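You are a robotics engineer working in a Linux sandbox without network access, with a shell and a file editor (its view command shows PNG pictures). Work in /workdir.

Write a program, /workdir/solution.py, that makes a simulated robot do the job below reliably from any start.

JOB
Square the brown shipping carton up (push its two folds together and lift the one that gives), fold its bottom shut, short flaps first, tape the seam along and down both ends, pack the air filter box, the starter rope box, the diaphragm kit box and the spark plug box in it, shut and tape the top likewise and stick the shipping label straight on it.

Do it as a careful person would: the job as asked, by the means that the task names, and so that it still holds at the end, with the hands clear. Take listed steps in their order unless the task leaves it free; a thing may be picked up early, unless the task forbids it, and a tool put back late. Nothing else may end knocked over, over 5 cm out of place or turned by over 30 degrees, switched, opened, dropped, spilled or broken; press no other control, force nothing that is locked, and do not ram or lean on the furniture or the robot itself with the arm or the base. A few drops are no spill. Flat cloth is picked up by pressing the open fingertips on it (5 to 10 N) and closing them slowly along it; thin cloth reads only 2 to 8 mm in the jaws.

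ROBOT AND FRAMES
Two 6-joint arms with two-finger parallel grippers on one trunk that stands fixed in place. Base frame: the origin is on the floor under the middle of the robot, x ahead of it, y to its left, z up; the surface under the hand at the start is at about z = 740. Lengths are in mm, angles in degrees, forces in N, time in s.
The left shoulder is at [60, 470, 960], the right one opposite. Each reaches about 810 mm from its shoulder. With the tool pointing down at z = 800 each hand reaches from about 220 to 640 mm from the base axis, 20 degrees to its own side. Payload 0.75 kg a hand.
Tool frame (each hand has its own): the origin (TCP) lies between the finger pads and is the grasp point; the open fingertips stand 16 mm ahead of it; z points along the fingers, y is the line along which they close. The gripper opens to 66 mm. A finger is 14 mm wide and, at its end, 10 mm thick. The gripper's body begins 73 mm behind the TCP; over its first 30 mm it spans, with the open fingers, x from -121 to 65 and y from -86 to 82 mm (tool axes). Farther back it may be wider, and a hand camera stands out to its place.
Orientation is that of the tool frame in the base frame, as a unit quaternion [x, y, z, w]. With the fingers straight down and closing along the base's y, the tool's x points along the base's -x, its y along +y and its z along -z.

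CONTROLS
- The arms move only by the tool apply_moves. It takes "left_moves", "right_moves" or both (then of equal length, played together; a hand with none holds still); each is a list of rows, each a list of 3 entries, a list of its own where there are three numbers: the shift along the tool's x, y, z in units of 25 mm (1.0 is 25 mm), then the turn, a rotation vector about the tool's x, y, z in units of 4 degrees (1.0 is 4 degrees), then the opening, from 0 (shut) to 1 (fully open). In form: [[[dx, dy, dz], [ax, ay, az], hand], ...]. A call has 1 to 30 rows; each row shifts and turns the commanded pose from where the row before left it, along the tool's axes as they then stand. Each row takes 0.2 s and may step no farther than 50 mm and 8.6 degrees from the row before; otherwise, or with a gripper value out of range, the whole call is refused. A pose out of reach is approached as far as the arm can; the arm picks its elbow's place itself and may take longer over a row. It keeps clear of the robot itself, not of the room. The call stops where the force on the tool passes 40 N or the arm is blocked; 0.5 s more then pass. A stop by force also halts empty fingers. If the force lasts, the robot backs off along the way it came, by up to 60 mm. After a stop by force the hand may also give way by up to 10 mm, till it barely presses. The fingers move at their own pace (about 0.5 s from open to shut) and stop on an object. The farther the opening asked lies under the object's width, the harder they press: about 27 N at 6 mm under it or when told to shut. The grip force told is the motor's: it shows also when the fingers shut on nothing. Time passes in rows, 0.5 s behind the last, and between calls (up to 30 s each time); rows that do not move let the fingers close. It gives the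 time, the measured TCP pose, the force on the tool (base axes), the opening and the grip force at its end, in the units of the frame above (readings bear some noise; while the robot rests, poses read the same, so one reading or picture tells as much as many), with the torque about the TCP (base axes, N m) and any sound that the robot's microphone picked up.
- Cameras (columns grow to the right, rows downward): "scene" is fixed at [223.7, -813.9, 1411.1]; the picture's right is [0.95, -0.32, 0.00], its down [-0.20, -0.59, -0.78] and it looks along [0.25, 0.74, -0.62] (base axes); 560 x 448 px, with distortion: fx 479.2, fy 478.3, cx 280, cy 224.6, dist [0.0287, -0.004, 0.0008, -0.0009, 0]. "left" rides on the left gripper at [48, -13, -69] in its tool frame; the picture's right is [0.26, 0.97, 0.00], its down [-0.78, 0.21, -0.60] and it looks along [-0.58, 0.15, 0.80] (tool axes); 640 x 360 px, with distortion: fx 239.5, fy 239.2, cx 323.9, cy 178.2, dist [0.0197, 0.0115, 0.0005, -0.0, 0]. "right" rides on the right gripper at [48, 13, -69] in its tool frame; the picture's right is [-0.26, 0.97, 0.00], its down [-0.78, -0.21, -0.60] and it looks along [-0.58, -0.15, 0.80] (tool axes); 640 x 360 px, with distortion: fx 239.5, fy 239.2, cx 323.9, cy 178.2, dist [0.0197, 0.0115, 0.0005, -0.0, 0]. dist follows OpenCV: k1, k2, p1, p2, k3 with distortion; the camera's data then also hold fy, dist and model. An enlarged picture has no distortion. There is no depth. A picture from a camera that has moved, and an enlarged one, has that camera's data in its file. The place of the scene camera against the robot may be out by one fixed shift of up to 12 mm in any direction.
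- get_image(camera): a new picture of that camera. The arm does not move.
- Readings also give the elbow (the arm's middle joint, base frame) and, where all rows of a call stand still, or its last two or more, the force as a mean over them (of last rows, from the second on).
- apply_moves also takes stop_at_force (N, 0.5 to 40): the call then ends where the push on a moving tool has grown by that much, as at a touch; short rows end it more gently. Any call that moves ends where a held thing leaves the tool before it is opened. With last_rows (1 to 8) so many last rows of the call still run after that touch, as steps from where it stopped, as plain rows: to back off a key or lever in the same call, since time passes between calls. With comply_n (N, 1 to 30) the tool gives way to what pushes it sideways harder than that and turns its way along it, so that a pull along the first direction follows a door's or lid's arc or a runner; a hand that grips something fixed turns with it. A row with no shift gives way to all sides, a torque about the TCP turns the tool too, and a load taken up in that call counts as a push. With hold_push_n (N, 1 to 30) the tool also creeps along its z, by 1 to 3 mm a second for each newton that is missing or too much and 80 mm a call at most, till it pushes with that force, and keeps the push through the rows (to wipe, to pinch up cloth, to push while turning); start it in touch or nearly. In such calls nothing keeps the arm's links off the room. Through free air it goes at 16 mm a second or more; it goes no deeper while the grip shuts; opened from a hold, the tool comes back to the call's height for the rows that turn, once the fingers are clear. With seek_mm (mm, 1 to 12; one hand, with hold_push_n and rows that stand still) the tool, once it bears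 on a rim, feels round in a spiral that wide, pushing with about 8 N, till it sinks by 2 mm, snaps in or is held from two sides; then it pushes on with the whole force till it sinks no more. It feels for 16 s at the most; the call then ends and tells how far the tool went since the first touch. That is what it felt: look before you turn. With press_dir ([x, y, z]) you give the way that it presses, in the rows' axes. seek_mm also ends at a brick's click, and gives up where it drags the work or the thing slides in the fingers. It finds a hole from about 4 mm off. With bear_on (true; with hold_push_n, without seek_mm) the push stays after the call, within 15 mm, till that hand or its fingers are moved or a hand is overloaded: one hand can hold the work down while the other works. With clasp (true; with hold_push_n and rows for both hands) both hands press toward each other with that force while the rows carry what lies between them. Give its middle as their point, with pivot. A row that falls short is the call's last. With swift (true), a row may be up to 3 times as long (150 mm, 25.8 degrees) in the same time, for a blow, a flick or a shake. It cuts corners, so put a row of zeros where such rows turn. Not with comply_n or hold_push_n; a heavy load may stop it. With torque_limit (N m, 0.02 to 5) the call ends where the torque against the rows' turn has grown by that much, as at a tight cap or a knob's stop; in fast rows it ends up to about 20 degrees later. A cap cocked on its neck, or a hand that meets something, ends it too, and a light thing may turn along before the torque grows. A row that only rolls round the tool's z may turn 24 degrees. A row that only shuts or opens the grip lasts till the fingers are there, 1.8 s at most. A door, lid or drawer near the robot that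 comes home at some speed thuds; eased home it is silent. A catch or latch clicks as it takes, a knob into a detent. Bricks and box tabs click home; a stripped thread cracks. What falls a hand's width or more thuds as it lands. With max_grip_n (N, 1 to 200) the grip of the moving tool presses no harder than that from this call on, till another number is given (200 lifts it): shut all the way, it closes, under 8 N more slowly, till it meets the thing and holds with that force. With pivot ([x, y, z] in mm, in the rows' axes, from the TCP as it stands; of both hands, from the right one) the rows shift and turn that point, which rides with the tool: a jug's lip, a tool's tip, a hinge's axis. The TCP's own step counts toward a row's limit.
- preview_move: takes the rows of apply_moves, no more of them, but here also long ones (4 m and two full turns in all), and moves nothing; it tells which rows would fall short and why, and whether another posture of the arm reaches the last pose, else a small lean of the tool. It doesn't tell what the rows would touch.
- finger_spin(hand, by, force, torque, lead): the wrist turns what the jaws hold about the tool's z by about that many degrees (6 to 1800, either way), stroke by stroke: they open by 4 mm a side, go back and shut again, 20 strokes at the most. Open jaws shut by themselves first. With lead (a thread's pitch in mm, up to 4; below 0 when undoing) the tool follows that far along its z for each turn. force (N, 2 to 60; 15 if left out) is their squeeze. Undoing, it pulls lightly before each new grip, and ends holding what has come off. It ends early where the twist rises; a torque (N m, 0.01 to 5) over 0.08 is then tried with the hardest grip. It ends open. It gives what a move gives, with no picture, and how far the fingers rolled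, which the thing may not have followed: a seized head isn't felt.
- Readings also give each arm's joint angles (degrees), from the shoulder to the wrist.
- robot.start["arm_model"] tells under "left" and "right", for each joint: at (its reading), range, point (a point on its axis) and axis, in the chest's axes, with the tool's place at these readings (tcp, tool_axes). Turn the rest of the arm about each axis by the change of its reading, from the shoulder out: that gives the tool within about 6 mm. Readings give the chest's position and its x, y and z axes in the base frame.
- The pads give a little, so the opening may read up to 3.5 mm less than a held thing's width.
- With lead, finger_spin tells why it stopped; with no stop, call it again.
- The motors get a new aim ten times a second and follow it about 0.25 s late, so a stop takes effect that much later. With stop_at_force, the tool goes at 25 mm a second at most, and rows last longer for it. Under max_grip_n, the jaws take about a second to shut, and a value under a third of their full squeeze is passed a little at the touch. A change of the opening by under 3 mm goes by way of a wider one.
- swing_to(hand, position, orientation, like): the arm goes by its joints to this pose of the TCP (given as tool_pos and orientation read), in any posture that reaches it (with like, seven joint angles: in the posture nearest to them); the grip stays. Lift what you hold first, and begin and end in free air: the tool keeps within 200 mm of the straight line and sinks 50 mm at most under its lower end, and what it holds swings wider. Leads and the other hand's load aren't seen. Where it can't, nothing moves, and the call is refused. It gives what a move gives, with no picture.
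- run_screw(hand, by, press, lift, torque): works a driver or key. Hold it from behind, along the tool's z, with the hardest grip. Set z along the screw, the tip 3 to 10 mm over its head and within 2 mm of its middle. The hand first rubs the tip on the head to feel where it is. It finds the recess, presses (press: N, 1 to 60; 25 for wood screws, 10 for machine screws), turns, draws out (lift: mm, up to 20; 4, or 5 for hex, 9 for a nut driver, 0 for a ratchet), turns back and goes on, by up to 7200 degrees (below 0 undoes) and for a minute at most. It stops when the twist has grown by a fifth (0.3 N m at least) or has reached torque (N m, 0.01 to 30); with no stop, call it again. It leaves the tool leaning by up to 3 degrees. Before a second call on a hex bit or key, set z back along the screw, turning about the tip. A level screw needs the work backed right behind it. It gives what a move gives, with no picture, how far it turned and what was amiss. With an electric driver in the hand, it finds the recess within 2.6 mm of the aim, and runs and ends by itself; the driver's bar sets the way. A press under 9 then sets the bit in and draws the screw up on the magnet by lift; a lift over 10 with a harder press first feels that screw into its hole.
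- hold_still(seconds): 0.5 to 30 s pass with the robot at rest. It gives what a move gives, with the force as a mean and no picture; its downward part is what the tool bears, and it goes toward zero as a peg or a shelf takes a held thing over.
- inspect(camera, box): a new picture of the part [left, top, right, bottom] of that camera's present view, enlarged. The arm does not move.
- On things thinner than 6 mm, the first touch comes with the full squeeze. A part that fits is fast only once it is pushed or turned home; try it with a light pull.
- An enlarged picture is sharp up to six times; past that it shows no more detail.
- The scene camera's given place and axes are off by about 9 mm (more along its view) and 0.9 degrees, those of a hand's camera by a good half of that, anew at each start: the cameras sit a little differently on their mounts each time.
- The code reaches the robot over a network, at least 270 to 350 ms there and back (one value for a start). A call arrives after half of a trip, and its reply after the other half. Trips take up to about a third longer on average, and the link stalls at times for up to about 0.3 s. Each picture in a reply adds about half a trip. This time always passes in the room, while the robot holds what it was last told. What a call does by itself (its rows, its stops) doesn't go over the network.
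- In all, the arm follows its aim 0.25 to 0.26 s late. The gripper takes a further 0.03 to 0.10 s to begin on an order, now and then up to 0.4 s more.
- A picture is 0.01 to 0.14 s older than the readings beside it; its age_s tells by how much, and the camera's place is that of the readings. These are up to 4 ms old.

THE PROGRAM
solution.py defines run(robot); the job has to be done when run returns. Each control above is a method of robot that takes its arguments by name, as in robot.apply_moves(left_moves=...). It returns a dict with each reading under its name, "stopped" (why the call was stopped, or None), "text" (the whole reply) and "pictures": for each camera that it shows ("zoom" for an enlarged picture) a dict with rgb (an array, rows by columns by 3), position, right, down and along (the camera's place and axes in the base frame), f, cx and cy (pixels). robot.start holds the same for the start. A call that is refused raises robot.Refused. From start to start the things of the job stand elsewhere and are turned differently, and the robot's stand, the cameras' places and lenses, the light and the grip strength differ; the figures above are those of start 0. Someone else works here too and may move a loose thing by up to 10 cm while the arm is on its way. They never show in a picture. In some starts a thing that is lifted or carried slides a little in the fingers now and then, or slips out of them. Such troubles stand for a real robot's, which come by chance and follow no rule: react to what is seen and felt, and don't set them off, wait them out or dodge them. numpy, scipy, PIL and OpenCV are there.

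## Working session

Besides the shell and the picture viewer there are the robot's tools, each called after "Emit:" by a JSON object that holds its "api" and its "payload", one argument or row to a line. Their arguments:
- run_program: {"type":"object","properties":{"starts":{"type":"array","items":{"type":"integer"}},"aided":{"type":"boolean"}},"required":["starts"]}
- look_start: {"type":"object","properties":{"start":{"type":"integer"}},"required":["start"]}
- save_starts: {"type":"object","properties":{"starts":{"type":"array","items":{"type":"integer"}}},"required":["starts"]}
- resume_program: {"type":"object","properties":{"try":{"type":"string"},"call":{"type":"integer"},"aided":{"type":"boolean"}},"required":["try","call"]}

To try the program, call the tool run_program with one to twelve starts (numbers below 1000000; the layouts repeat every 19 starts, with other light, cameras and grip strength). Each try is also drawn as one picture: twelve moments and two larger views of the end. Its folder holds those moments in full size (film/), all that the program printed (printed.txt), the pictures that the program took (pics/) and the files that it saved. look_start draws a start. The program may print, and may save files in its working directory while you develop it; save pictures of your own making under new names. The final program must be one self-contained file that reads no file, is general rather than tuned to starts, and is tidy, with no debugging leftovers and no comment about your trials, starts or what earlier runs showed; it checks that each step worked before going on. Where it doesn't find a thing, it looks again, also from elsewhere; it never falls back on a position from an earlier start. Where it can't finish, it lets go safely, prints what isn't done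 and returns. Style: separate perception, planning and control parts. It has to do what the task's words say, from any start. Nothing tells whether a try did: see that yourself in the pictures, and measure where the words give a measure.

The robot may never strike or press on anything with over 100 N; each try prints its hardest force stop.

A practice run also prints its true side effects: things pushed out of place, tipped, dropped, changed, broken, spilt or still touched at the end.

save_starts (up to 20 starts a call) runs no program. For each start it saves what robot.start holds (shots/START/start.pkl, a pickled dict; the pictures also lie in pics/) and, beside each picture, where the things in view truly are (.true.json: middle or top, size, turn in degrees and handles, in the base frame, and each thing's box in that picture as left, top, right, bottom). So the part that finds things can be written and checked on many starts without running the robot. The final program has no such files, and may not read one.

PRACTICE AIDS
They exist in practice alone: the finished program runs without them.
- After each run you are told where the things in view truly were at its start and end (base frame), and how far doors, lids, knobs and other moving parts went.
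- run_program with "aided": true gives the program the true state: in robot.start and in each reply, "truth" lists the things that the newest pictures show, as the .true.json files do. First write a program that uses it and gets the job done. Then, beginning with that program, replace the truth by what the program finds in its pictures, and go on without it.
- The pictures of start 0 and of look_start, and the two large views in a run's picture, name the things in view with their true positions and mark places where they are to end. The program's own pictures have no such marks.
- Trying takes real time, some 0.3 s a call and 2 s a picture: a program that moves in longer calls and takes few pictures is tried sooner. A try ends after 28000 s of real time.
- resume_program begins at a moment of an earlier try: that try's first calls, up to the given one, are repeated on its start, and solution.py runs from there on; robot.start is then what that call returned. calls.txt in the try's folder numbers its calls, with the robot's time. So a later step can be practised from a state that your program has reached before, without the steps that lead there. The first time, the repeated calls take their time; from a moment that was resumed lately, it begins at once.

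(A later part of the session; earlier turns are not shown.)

View /workdir/v/a.png

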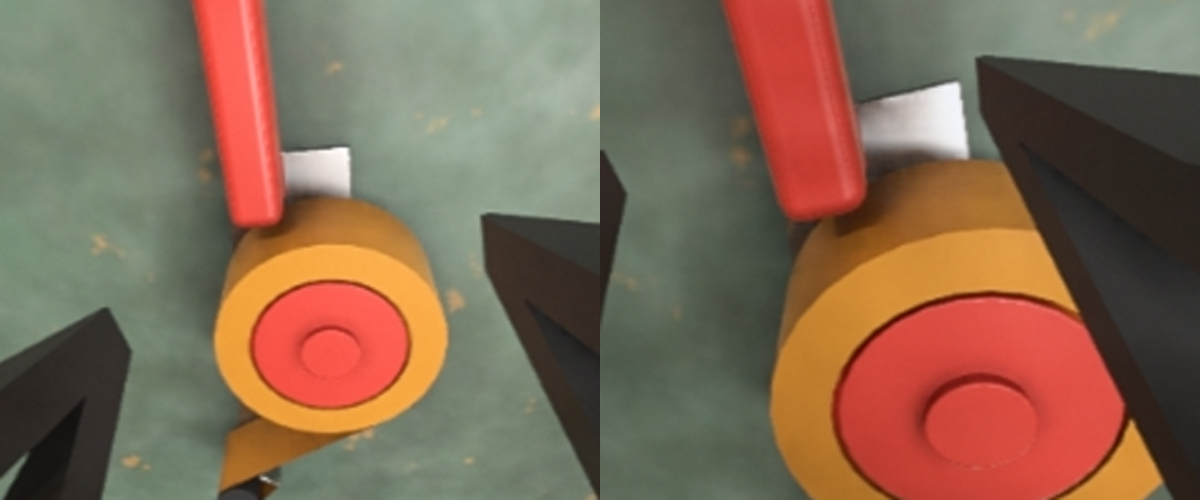

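```bash
cd /workdir; ls; wc -l src/*; cat solution.py; ls runs | tail -20
```

```text
dev
pics
runs
shots
solution.py
src
start0
tools
v
   360 src/a_geometry.py
   305 src/b_camera.py
   312 src/c_things.py
   277 src/d_control.py
   670 src/e_plan.py
   912 src/f_job.py
  2836 total
import sys; sys.path.insert(0,'/workdir/dev')
from full import *
def run(robot): drive(robot,cls=Probe)
067_start28
068_start19
068_start22
068_start23
068_start28
069_start23
070_start19
070_start22
070_start23
070_start28
071_start41
071_start42
071_start47
071_start57
072_start45
072_start48
072_start54
072_start66
072_start74
072_start76
```

```bash
cd /workdir; cat src/e_plan.py
```

```text
# ======================================================================================
# Planning: free space and routes
# ======================================================================================

def tip_at(point, axes):
    """The tool pose whose fingertips' middle is at that point."""
    return Pose(point, axes).advanced(-TIP)


def leaning(way, lean, x):
    """Tool axes that point down and lean by so much toward that level way."""
    return axes_from(way * sind(lean) - UP * cosd(lean), x=x)


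def gripper_points(opening):
    """Points on the gripper's outside, in tool axes, the fingertips' eight first."""
    fingers = np.stack([finger_points(opening, side) for side in (1, -1)], 1).reshape(-1, 3)
    rail = [(x, y, z) for x in (-23, 23) for y in (-84, -42, 0, 42, 84) for z in (-73, -98)]
    cameras = ([(68, y, z) for y in (-30, 0, 30) for z in (-66, -95)] +
               [(x, y, z) for x in (-70, -121) for y in (-22, 22) for z in (-100, -145)])
    return np.concatenate([fingers, rail, cameras])


def arm_balls(hand, q, opening, load=()):
    """Balls that stand for the arm, its gripper and the points (in tool axes) of what it holds."""
    elbow, wrist, tool = arm_points(hand, q)
    points = tool @ np.concatenate([gripper_points(opening), np.reshape(load, (-1, 3))])
    links = np.concatenate([np.linspace(tool @ vec(0, 0, -115), wrist, 4), np.linspace(wrist, elbow, 9)[1:],
                            np.linspace(elbow, shoulder(hand), 8)[1:]])
    return np.concatenate([points, links]), np.r_[np.zeros(len(points)), np.full(len(links), 40.0)]


def trunk_room(arm, q):
    """How far the hand is from where the robot, going by its readings, stops it near its plate and its arms' stands."""
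    points, radii = (part[:-13] for part in arm_balls(arm.hand, q - arm.calibration.joint_zero, FULL_OPENING))
    x, y, z = points.T
    over = np.array([(x - 177, z - 828), (np.hypot(x - 60, np.abs(y) - 470) - 101, z - 906)])
    return (np.linalg.norm(np.maximum(over, 0), axis=1) + np.minimum(over.max(1), 0) - 0.85 * radii).min() - 12


class Space:
    """What the arms must keep clear of: the table, blocks (each a pose and half sizes) and each other."""

    def __init__(self, blocks, arms=()):
        self.middles = np.array([pose.pos for pose, _ in blocks]).reshape(-1, 1, 3)
        self.axes = np.array([pose.rot for pose, _ in blocks]).reshape(-1, 3, 3)
        self.halves = np.array([half for _, half in blocks]).reshape(-1, 1, 3)
        self.arms = {arm.hand: arm_balls(arm.hand, arm.aim, arm.opening, arm.load) for arm in arms}

    def distances(self, points):
        """Each point's distance from each block."""
        over = np.abs((points - self.middles) @ self.axes) - self.halves
        return np.linalg.norm(np.maximum(over, 0), axis=2) + np.minimum(over.max(2), 0)

    def off(self, points):
        """Each point's distance from the nearest block."""
        return self.distances(points).min(0, initial=500.0)

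    def lets_pass(self, before, after, margin):
        """Whether points that have moved keep the margin from each block, or at least what they had of it."""
        return (self.distances(after).min(1) > np.minimum(self.distances(before).min(1) - 2, margin)).all()

    def clearance(self, arm, q, opening=None, table=True):
        """The arm's least distance from anything."""
        points, radii = arm_balls(arm.hand, q, arm.opening if opening is None else opening, arm.load)
        least = (np.minimum(self.off(points), points[:, 2] - TABLE if table else np.inf) - radii).min()
        for hand, (others, other_radii) in self.arms.items():
            if hand != arm.hand:
                least = min(least, (cdist(points, others) - radii[:, None] - other_radii).min() - 25)
        return min(least, trunk_room(arm, q))


def lifted(arm, q, by):
    """The posture with the tool straight over its place, by so much or as far as it goes."""
    for _ in range(int(by // 30)):
        higher = arm.solve(arm.pose_at(q).shifted(30 * UP), q)
        if higher is None or np.abs(higher - q).max() > 20:
            break
        q = higher
    return q


# What is kept clear of before the table has been seen: all that is low, and all that is far.
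UNSEEN = [(Pose((600, 0, TABLE)), vec(400, 900, 85)), (Pose((880, 0, TABLE)), vec(190, 900, 270))]


def rest_posture(hand):
    return inverse(hand, Pose((340, 480 * SIDE[hand], 1040), POINTING_DOWN))


def route(arm, goal, space, margin=30.0, opening=None):
    """A joint track to the goal posture that keeps the margin, or the most of it that its ends allow."""
    def clearance(q):
        return space.clearance(arm, q, opening)

    def track_via(*stations):
        stations = [arm.aim, *stations, goal]
        return [q for a, b in zip(stations, stations[1:]) if np.abs(a - b).max() > 0.01 for q in joint_line(arm.hand, a, b)]

    def candidates():
        rest = rest_posture(arm.hand)
        yield ()
        for first, last in ((60, 60), (0, 120), (120, 0), (120, 120), (210, 210)):
            yield lifted(arm, arm.aim, first), lifted(arm, goal, last)
        for first, last in ((60, 60), (150, 150)):
            yield lifted(arm, arm.aim, first), rest, lifted(arm, goal, last)
        for first, last in ((60, 60), (150, 150), (240, 150)):
            ends = lifted(arm, arm.aim, first), lifted(arm, goal, last)
            yield ends[0], *(np.r_[rest[:3], end[3:]] for end in ends), ends[1]
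        dice = np.random.default_rng(0)
        for spread in np.linspace(8, 45, 70):
            ends = lifted(arm, arm.aim, dice.choice((0, 60, 150))), lifted(arm, goal, dice.choice((0, 60, 150)))
            middle = np.mean(ends, axis=0) + spread * (dice.normal(size=6) * (0.6, 0.6, 0.6, 1, 1, 1) - (0, 0.7, 0, 0, 0, 0))
            if joint_room(middle) > 6 and middle[2] > 60 and arm_points(arm.hand, middle)[1][0] > 170:
                yield ends[0], middle, ends[1]

    ends = [(arm.pose_at(q), clearance(q)) for q in (arm.aim, goal)]

    def shortfall(q, before):
        if q[SHOULDER] < before[SHOULDER] and arm.strain(before) > MOST_STRAIN:
            return margin
        tool = arm.pose_at(q)
        return min(margin, *(room - 3 + 0.2 * np.dot(tool.gap(end), (1, 2)) for end, room in ends)) - clearance(q)

    best, least = None, 0.6 * margin
    for stations in candidates():
        track, worst = track_via(*stations) or [goal], 0.0
        for before, q in zip([arm.aim] + track, track):
            worst = max(worst, shortfall(q, before))
            if worst >= least:
                break
        if worst < least:
            best, least = track, worst
        if least <= 0:
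            break
    return best


# ======================================================================================
# Planning: where to look from
# ======================================================================================

def camera_mount(hand):
    s = SIDE[hand]
    return Pose((48, -13 * s, -70), axes_from((-0.574, 0.154 * s, 0.804), x=(0.259 * s, 0.966, 0)))


def looking_at(hand, target, distance, azimuth, dip, roll=0.0, high=0.0):
    """The tool pose whose camera sees the target from that far, looking that way and so far down.

    With no roll the fingers point below the line of sight; at 180 they point above it.
    The target shows so many degrees over the picture's middle, where the fingertips end.
    """
    along = rot_z(azimuth) @ rot_y(dip) @ X
    axes = axes_from(along, x=rot_z(azimuth) @ Y) @ rot_z(roll) @ rot_x(-high)
    return Pose(target - distance * along, axes) @ camera_mount(hand).inv()


# Distance, azimuth against the line from the shoulder, dip and roll of the calibration pictures.
CALIBRATION_VIEWS = ((340, -60, 55, -120), (340, 0, 45, -60), (340, 60, 45, -90), (340, 10, 70, 0),
                     (340, 60, 45, 60), (400, 60, 45, 150), (340, 0, 45, 90))


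def calibration_postures(arm, middle):
    """Postures of varied joint angles from which the hand's camera sees the flat carton."""
    s, toward = SIDE[arm.hand], middle - shoulder(arm.hand)
    found = []
    for distance, azimuth, dip, roll in CALIBRATION_VIEWS:
        for nearer in range(0, 200, 20):
            target = middle - nearer * unit(toward * (1, 1, 0))
            pose = looking_at(arm.hand, target, distance, bearing(toward) - s * azimuth, dip, -s * roll)
            q = inverse(arm.hand, pose, room=6)
            if q is not None and q[4] > 12 and abs(q[3]) < 110:
                found.append(q)
                break
    return found


# Dip, turn and share of the wished distance for one look after another.
VIEWPOINTS = ((62, 0, 1.0), (52, 35, 1.15), (52, -35, 1.15), (75, 0, 1.35))


def viewpoints(arm, target, distance, azimuth, dip, space, high=12.0):
    """Free postures from which the camera sees the target, the nearest to the wished one first."""
    found = []
    for turn, tilt, roll in itertools.product((0, -15, 15, -30, 30), (0, 12, -12), range(-90, 91, 30)):
        q = arm.solve(looking_at(arm.hand, target, distance, azimuth + turn, min(dip + tilt, 89), roll, high), UPRIGHT_WRIST, room=5)
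        if q is not None and abs(q[3]) < 125:
            found.append((abs(turn) + abs(tilt) + 0.15 * abs(roll) + 0.05 * np.abs(q - arm.aim).sum() + max(0, 20 - q[4]), q))
    return (q for _, q in sorted(found, key=lambda pair: pair[0]) if space.clearance(arm, q, FULL_OPENING) > 30)


# ======================================================================================
# Planning: raising the flat carton. Poses are in its axes.
# ======================================================================================

BRACE_OPENING, FOLD_LANE, NEAREST_FLAT = 45.0, -15.0, 365.0
OVERBEND, MOST_OVERBEND, SQUARE = 131, 135, 85
LOWER_TIP, UPPER_TIP = vec(0, BRACE_OPENING / 2, TIP), vec(0, -BRACE_OPENING / 2 - 6, TIP)
FLAT_BLOCK = Pose((FLAT_MIDDLE, 0, FLAT_TOP / 2)), vec(FLAT_RIGHT - FLAT_MIDDLE, FLAT_HALF_WIDTH, FLAT_TOP / 2)
FLAT_FACE = corners(vec(FLAT_RIGHT - FLAT_MIDDLE - 4, FLAT_HALF_WIDTH - 4, 0))[::2] + (FLAT_MIDDLE, 0, 10)


def flat_level(x):
    return np.interp(x, (FLAT_LEFT, 40), (2 * CARD, FLAT_TOP))


def sliding(hand, y):
    """The open hand presses on its end of the flat carton, so far off its middle."""
    x = -65 if hand == "left" else 205
    return tip_at(vec(x, y, flat_level(x) + 1), leaning(SIDE[hand] * X, 25, -SIDE[hand] * X))


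def plan_sliding(arm, flats, space):
    """The hold nearest to the middle with which the hand has room on the flat carton at all these places."""
    def room(hold):
        track = [arm.solve((flat @ hold).shifted(height * UP), UPRIGHT_WRIST) for flat in flats for height in (0, 45)]
        return min(-500 if q is None else space.clearance(arm, q, BRACE_OPENING, table=False) for q in track)

    return max((sliding(arm.hand, y) for y in (0, 22, -22, 44, 66, 88)), key=lambda hold: min(room(hold), 20))


def on_end_wall(side, corner, radius, off):
    """A point so far up the left (-1) or right (1) wall, and so far outside it."""
    return vec(side * (HALF_LENGTH + off * sind(corner)) + radius * cosd(corner), FOLD_LANE,
               CARD + radius * sind(corner) - side * off * cosd(corner))


def bracing(corner, back=0.0):
    """The open left hand stops the left fold with its lower finger, and later the left wall with the upper."""
    axes = leaning(X, np.interp(corner, (0, 16, 55, 120), (22, 26, 55, 60)), -Y)
    if corner <= 55:
        return Pose((-112 - back, FOLD_LANE, np.interp(corner, (16, 55), (3, 8))), axes) @ Pose(-LOWER_TIP)
    radius, slack = np.interp(corner, (55, 115, 125, 135, 146), (58, 62, 69, 82, 108)), np.interp(corner, (124, 146), (0, 9))
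    return Pose(on_end_wall(-1, corner, radius, CARD + slack + back), axes) @ Pose(-UPPER_TIP)


def raising(corner, back=0.0, lean=26.0):
    """The shut right hand pushes on the right fold and lifts it."""
    point = on_end_wall(1, corner, np.interp(corner, (20, 50), (152, 138)), np.interp(corner, (0, 20, 50, 90, 120), (2, 4, 7, 5.5, 4.5)))
    return tip_at(point + back * X, leaning(-X, np.interp(corner, (16, 70), (lean, 70)), X))


def corner_past_square(height):
    """The corner angle past square at which the raising hand's fingertips are so high over the table."""
    angles = np.arange(160.0, 99.0, -5.0)
    return np.interp(height, [(raising(angle) @ (TIP * UP))[2] for angle in angles], angles)


def raising_room(arms, flat, space):
    """The least room that the carton and the arms have when it is raised there; below 0 if it cannot be."""
    cartons = [Carton.lying(flat, corner) for corner in (0, 10, 20, 30, 45, 90)]
    room = space.off(np.concatenate([carton.rim() for carton in cartons])).min()
    corners_passed = (0, 16, 32, 48, 64, 80, 96, 112, OVERBEND)
    for hand, pose, opening in (("right", raising, 0), ("left", bracing, BRACE_OPENING)):
        if room < 0:
            break
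        path = [flat @ pose(0, 15)] + [flat @ pose(corner) for corner in corners_passed]
        track = arms[hand].trace(line(path[0], *path, step=60, turn=12), arms[hand].solve(path[0], UPRIGHT_WRIST, -90), room=6)
        if track is None or min(q[ELBOW] for q in track) < 45:
            return -1.0
        room = min(room, 2 * track_room(track), *(space.clearance(arms[hand], q, opening, table=False) for q in track))
    return room


def flat_passes(flat, place, space):
    """Whether the flat carton can be slid to that place."""
    rim = Carton.lying(Pose(), 0).rim()
    return all(space.lets_pass(flat @ rim, flat.toward(place, part) @ rim, 4) for part in (0.25, 0.5, 0.75))


def plan_raising(arms, flat, space):
    """The place nearest to the flat carton's own where there is room to raise it, or the one with the most."""
    shifts = itertools.product(range(-120, 151, 15), range(-120, 181, 15), range(-49, 50, 7))
    shifts = [(dx, dy, turn) for dx, dy, turn in shifts if NEAREST_FLAT <= flat.pos[0] + dx <= 470 and -110 <= flat.pos[1] + dy <= 150
              and (turn == 0 or abs(flat.yaw + turn + 92) < 18)]
    best, most = None, 5.0
    for dx, dy, turn in sorted(shifts, key=lambda shift: np.linalg.norm(np.multiply(shift, (1, 1, 4))))[:500]:
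        place = on_table(flat.pos[0] + dx, flat.pos[1] + dy, flat.yaw + turn)
        room = raising_room(arms, place, space) if flat_passes(flat, place, space) else -1
        if room > (12 if dx == dy == turn == 0 else 20):
            return place
        if room > most:
            best, most = place, room
    return best


# ======================================================================================
# Planning: carrying the carton between both hands
# ======================================================================================

CLASP_OPENING = 40.0
EASY_SPOT, TURNING_SPOT, PACKING_SPOT = (400, 20, -85), (410, 30, -90), (395, 75, -90)


def carry_path(carton, goal):
    """Poses that lift the carton just clear of the table, take it over to the goal and set it down."""
    shape = carton.moved(Pose()).points()
< truncated lines 301-385 >
..., 90), (66, 60, 50, 48)), np.interp(angle, (0, 50), (5.5, 2)), along=15)
    return tip_at(point - 33 * axes[:, 1] * np.sign(axes[2, 1]), axes)


def folding_far(angle):
    """The left hand pushes the far long flap with one finger; the other ends on the near flap."""
    point = on_flap(Y, angle, np.interp(angle, (0, 45, 90), (64, 62, 74.75 - STRADDLE / 2)), np.interp(angle, (0, 90), (2, 4)), along=-25)
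    return tip_at(point - Y * (STRADDLE / 2 + np.interp(angle, (0, 90), (0, 2))), leaning(X, 46, X))


def holding_aside():
    """The shut left hand presses on the far flap, clear of the tape gun's way."""
    way = rot_z(-40) @ X
    return tip_at(vec(-58, 54, LID + 3), leaning(way, 60, way))


def spreading(hand, angle):
    """The shut hand pushes a long flap outward: the left one the far flap, the right one the near."""
    s = SIDE[hand]
    return tip_at(on_flap(s * Y, angle, 58, -np.interp(angle, (-60, 0), (5, 7))), leaning(s * X, 45, -s * X))


def gun_grip(lean, x, turn=0.0):
    """A grip across the handle, in the gun's axes: from the hub's side, or turned by 180 from the other."""
    return Pose((x, HANDLE[1], 0), rot_x(turn)) @ Pose(-10 * UP, rot_y(lean) @ POINTING_DOWN)


GUN_GRIP = gun_grip(12, -62)
TAPE_LEG, FIRST_TILT = 48.0, -25.0
ROLLER_SIDE, ROLLER_LID = END + ROLLER_RADIUS, LID + ROLLER_RADIUS
SEALING_SPOT, SEALING_DRIFTS = (420, -28, -62), (Pose(), Pose((2, 5, 0), rot_z(-1)))
TAPING_START, TAPING_END = vec(30, 20, 110, -165, 55, 20), vec(70, 60, 60, -100, 90, -100)


def gun_at(x, z, tilt, skew=0.0):
    """The gun with its roller's axis at (x, 0, z), travelling to the left; at tilt 0 it points straight down."""
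    return Pose((x, 0, z), rot_z(skew) @ axes_from(-Y, x=X * sind(tilt) - UP * cosd(tilt))) @ Pose(-ROLLER)


def plan_taping(arm, at):
    """The least skew with which the arm gets the gun up the right wall, and the most tilt with
    which it gets it down the left one; or None."""
    def reaches(places, tilt, skew, like):
        track = [arm.solve(at @ gun_at(x, z, tilt, skew) @ GUN_GRIP, like, room=3) for x, z in places]
        return all(q is not None and np.abs(q - like).max() < 90 and trunk_room(arm, q) > 0 for q in track)

    low = LID - TAPE_LEG
    up = ((ROLLER_SIDE + 30, low + 25), (ROLLER_SIDE + 18, low), (ROLLER_SIDE - 5, low), (ROLLER_SIDE - 5, ROLLER_LID + 8))
    down = ((-ROLLER_SIDE - 5, low + 8), (-ROLLER_SIDE + 4, low + 8), (-ROLLER_SIDE - 5, LID))
    skew = next((skew for skew in range(0, -13, -1) if reaches(up, FIRST_TILT, skew, TAPING_START)), None)
    tilt = next((tilt for tilt in range(52, 43, -2) if reaches(down, tilt, 0, TAPING_END)), None)
    return None if None in (skew, tilt) else (skew, tilt)


def can_seal(arms, at):
    """Whether both arms reach for shutting and taping the carton that stands so."""
    holds = [arms["left"].solve(at @ pose, UPRIGHT_WRIST) for pose in (holding_short(18), folding_far(90), holding_aside())]
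    return all(q is not None and q[ELBOW] > 29 for q in holds) and plan_taping(arms["right"], at) is not None


def plan_sealing(arms, roll, flaps, space):
    """The place and turn at which to shut and tape the carton: with room round it, and well within both arms' reach."""
    clasp = clasp_pose("right", Carton(Pose()), (0, 12), 90, 45).shifted(30 * X) @ gripper_points(CLASP_OPENING)
    tools = np.concatenate([clasp, gun_at(ROLLER_SIDE + 18, LID - TAPE_LEG, FIRST_TILT) @ gun_points()])
    best, most = None, 0.0
    for x, y, yaw in sorted(itertools.product(range(388, 437, 8), range(-44, 5, 8), (-58, -60, -62, -64)),
                            key=lambda spot: np.abs(np.subtract(spot, SEALING_SPOT) * (1, 1, 3)).sum()):
        carton = Carton.resting(x, y, yaw, roll, flaps)
        room = min(space.off(carton.rim()).min(), space.off(carton.standing @ tools).min() + 8, 28)
        if room > most:
            strays = [Pose(carton.pose.pos + size * np.r_[way[:2], 0], rot_z(yaw + 0.45 * size * way[2]))
                      for size in (3, 6, 9) for way in corners(np.ones(3))]
            room *= np.mean([can_seal(arms, at) for at in strays])
        if room > most:
            best, most = (x, y, yaw), room
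    return best


def gun_exit(q):
    """Postures that bring the gun back from the left wall.

    There the shoulder is too weak to lift it, so the elbow lifts it and the wrist folds it in first.
    """
    raised = vec(q[0], q[1], 30, q[3], q[4], q[5])
    level = vec(q[0], q[1], 30, q[3], q[4] + 15, -140)
    folded = vec(q[0] - 5, q[1], 36, -113, 122, -140)
    return [raised, level, folded, folded + vec(-10, -25, 20, 0, 0, 0), vec(35, 15, 95, -110, 70, -110)]


def gun_points():
    """Points on the tape gun's outside."""
    turns = np.linspace(0, 360, 10, endpoint=False)
    rings = [middle + (radius * cosd(a), radius * sind(a), z) for middle, radius in ((ROLL, ROLL_RADIUS), (ROLLER, ROLLER_RADIUS))
             for a in turns for z in (-29, 29)]
    return np.concatenate([rings, HANDLE + corners(HANDLE_HALF)])


def first_posture(arm, path, space, opening):
    """A posture from which the arm follows the path with ease and touches nothing, or None."""
    for start in postures(arm.hand, path[0]):
        track = arm.trace(line(path[0], *path, step=40), start, room=4)
        if track and track_room(track) > 10 and min(q[ELBOW] for q in track) > 36 and min(space.clearance(arm, q, opening) for q in track) > 0:
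            return track[0]
    return None


def plan_gun_grip(arm, gun, space):
    """A grip on the fallen gun with the posture to begin in, or None. Only one that lies on its hub is taken from the other side."""
    for lean, x in ((12, -62), (-8, -62), (30, -62), (-28, -72), (-42, -85)):
        grip = gun_grip(lean, x, 180 if gun.rot[2, 2] < -0.7 else 0)
        posture = first_posture(arm, [(gun @ grip).advanced(-70), gun @ grip, (gun @ grip).shifted(110 * UP)], space, FULL_OPENING)
        if posture is not None:
            return grip, posture
    return None


def plan_standing(arm, hold, home, space):
    """Where near its home the gun that is held from behind can be stood on its edge, with room to tip it over; or None."""
    for shift, yaw in itertools.product(((40, 0, 0), (0, 0, 0), (40, 60, 0), (40, -60, 0)), (90, 60, 120, 30, 150, 0, 180)):
        gun = on_table(*(home.pos + shift)[:2], yaw) @ GUN_RESTS[2]
        tool, fallen = gun @ hold.inv(), gun @ gun_points() - 130 * gun.rot[:, 2]
        posture = first_posture(arm, [tool.shifted(90 * UP), tool, tool.advanced(-70)], space, 50)
        if posture is not None and space.off(np.concatenate([gun @ gun_points(), fallen])).min() > 25:
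            return gun, posture
    return None


def plan_tipping(arm, gun, space):
    """The poses with which the shut hand tips the standing gun over so that its hub is up, and the posture to begin in; or None."""
    way, top, ahead = -gun.rot[:, 2], gun @ ROLL + 40 * UP, unit(gun.rot[:, 0] * (1, 1, 0))
    for lean, turn, roll in itertools.product((25, 45), range(0, 360, 45), (1, -1)):
        start = tip_at(top - 52 * way, leaning(rot_z(turn) @ ahead, lean, roll * rot_z(turn) @ ahead))
        path = [start.shifted(70 * UP), start, start.shifted(23 * way), start.shifted(85 * way + 16 * UP), start.shifted(60 * way + 90 * UP)]
        posture = first_posture(arm, [pose.shifted(-8 * way) for pose in path[:2]], space, 0)
        if posture is not None and first_posture(arm, path, Space([]), 0) is not None:
            return path, posture
    return None


# ======================================================================================
# Planning: the boxes
# ======================================================================================

GRIP_DEPTH, GRIP_SHIFT, FLOOR = 15.0, 10.0, CARD / 2 - SHORT_HINGE
UPRIGHT, ANY_LEAN, DRAG_REACH, SHOVE_REACH = (0,), (0, -10, -20, -30), 712, 750
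PILE_END = dict(zip(BOXES, (1, -1, -1, 1)))
WORK_ZONE = Pose((355, 30, TABLE)), vec(200, 235, 100)
BRACING_LANE = Pose((-210, FOLD_LANE, 0)), vec(105, 40, 100)


def box_opening(half):
    return min(FULL_OPENING, 2 * half[1] + 26)


def box_grips(arm, box, space, leans=UPRIGHT):
    """The grips across a box (its pose and half sizes) that the arm has, in the box's axes, each with its posture over it.

    A grip leans along the box, and an upright one is shifted toward the hand's back.
    """
    pose, half = box
    for lean, turned in itertools.product(leans, (0, 180)):
        grip = tip_at(rot_z(turned) @ vec(GRIP_SHIFT * sind(90 + 3 * lean), 0, half[2] - GRIP_DEPTH), rot_z(turned) @ rot_y(lean) @ POINTING_DOWN)
        path = [(pose @ grip).advanced(by) for by in (-75, -35, 0)] + [(pose @ grip).shifted(55 * UP)]
        start = arm.solve(path[0], UPRIGHT_WRIST, 6)
        track = start is not None and arm.trace(path, start, room=6)
        if track and min(q[ELBOW] for q in track) > 38 and track_room(track) > 12:
            if min(space.clearance(arm, q, box_opening(half), table=False) for q in track) > 1:
                yield grip, track[0]


def packing_blocks():
    """The carton as it will stand for packing."""
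    flaps = {(wall, BOTTOM): 90.0 for wall in WALLS} | {(wall, TOP): -35.0 for wall in ("front", "back")}
    return Carton.resting(*PACKING_SPOT, 0, flaps).panels().values()


def plan_parking(arm, half, grip, table, free, space, later):
    """The nearest pose on the free cells where the arm can put the box that it holds so, and later take it upright."""
    places = table.PLACES[free & grown(free, -1)]
    places = places[(np.linalg.norm(places - shoulder(arm.hand), axis=1) < 620) & (places[:, 0] > 275)]
    for place in sorted(places, key=lambda place: place[0] + 0.7 * place[1]):
        for yaw in (90, -90, 0, 180, 45, -45, 135, -135):
            pose = on_table(*place[:2], yaw, TABLE + half[2])
            if table.all_in(free, footprint(pose, half)) and space.off(footprint(pose, half)).min() > 26:
                track = [arm.solve((pose @ grip).shifted(height * UP), UPRIGHT_WRIST, 8) for height in (0, 60)]
                if all(q is not None and q[WRIST] > 12 and space.clearance(arm, q, box_opening(half), table=False) > 5 for q in track):
                    if any(q[ELBOW] > 48 for _, q in box_grips(arm, (pose, half), later)):
                        return pose
    return None


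def off_shoulder(hand, point):
    return np.linalg.norm((point - shoulder(hand))[:2])


def dragging(hand, box, way, shift, lean):
    """The shut hand reaches out and presses behind the middle of the box's top, so that the box does not tip."""
    pose, half = box
    behind = min(1.1 * half[2], *((half[:2] - 9) / (np.abs(way @ pose.rot[:, :2]) + 1e-6)))
    point = pose.pos + half[2] * UP + (shift - behind) * way
    out = unit((point - shoulder(hand)) * (1, 1, 0))
    return tip_at(point, leaning(out, lean, -out))


def shoving(hand, box, way, shift, lean):
    """The shut hand reaches out and has the side of its fingers behind the box."""
    pose, half = box
    behind, out = np.abs(way @ pose.rot) @ half + (6 if shift else 24), rot_z(90 * SIDE[hand]) @ way
    point = vec(*pose.pos[:2], TABLE + 13) + (shift - behind) * way + 16 * out
    return tip_at(point, leaning(out, max(lean, 40), -out) @ rot_z(20 * SIDE[hand]))


def plan_stroke(arm, touching, reach, box, space):
    """The first and last pose with which a hand, touching a far box so, best brings it toward the left arm, and its shift; or None."""
    pose, half = box
    rim = footprint(Pose((*pose.pos[:2], TABLE + 4), pose.rot), half)

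    def room(tool):
        least = 9.0
        for height in (0, 40, 10, 20):
            q = arm.solve(tool.shifted(height * UP), UPRIGHT_WRIST, 3)
            if q is None or q[ELBOW] < 34 or q[WRIST] < 10 or off_shoulder(arm.hand, tool @ (TIP * UP)) > reach:
                return 0.0
            least = min(least, space.clearance(arm, q, 0))
        return least

    def tool_for(way, shift):
        return max((touching(arm.hand, box, way, shift, lean) for lean in (25, 33, 40, 45, 49, 53)), key=room)

    def remoteness(shift):
        """A place counts as worse where neither hand gets behind the box."""
        left, right = (off_shoulder(hand, pose.pos + shift) for hand in HANDS)
        return max(left, 520) + 0.15 * np.linalg.norm(shift) + 2 * max(0, min(left, right + 10) - DRAG_REACH)

    best, least = None, remoteness(np.zeros(3)) - 10
    for way in (rot_z(turn) @ X for turn in range(70, 211, 7)):
        start = tool_for(way, 0)
        for length in range(15, 241, 15):
            end, shift = tool_for(way, length), length * way
            tightest = min(map(room, (start, end, start.toward(end, 0.5))))
            if tightest < 3 or (pose.pos + shift)[1] > 330 or not space.lets_pass(rim, rim + shift, 8):
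                break
            if remoteness(shift) + 5 * (9 - tightest) < least:
                best, least = (start, end, shift), remoteness(shift) + 5 * (9 - tightest)
    return best


def packing_pose(half, end, level):
    """The tool's pose, in the standing carton's axes, when it lets go of a box over that end's pile."""
    return tip_at(vec(36 * end, 0, max(level + 2 * half[2] - GRIP_DEPTH + 1, LONG_HINGE - 76)), axes_from(-UP, x=end * X))


# ======================================================================================
# Planning: the label
# ======================================================================================

LABEL_PITCH, LABEL_BAR, LABEL_LANE, LABELLING_SPOT = 30.0, -33.0, -26.0, (400, 100, -90)
HELD_LABEL = np.array([(x, y, z) for x in (-38, 38) for y in (-25, 25) for z in (0, 100)], float)


def pinching(roll):
    """The fingers pinch the label's free end, with the camera to one side or the other (1 or -1); in the label's axes."""
    along = Y * cosd(LABEL_PITCH) - UP * sind(LABEL_PITCH)
    return tip_at(LABEL_BAR * Y - 9 * along, axes_from(along, x=roll * X))


def plan_pinch(arm, label, space):
    """The roll with which the arm best pinches the label, and its posture just short of it; or None."""
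    found = [(min(space.clearance(arm, q, 50), 30) - 0.02 * np.abs(q - UPRIGHT_WRIST).sum(), roll, q)
             for roll in (1, -1) for q in postures(arm.hand, (label @ pinching(roll)).advanced(-40))
             if joint_room(q) > 5 and arm.trace(peeling(label, roll), q)]
    return max(found, key=lambda entry: entry[0])[1:] if found else None


def peeling(label, roll):
    """The poses from the pinch on that lift the label off its backing."""
    return [label @ pinching(roll).shifted(by) for by in ((0, 0, 0), (0, 7, 25), (0, 13, 50), (0, 13, 75), (0, -20, 150))]


def laying(roll, x, height):
    """The hand holds the label along the lid, so high over it; in the standing carton's axes."""
    return Pose((x, LABEL_LANE, LID + height), axes_from(-X * cosd(LABEL_PITCH) - UP * sind(LABEL_PITCH), x=roll * Y))


def dabbing(x, height=0.0, lane=LABEL_LANE):
    return tip_at(vec(x, lane, LID + 2 + height), leaning(X, 25, X))
```

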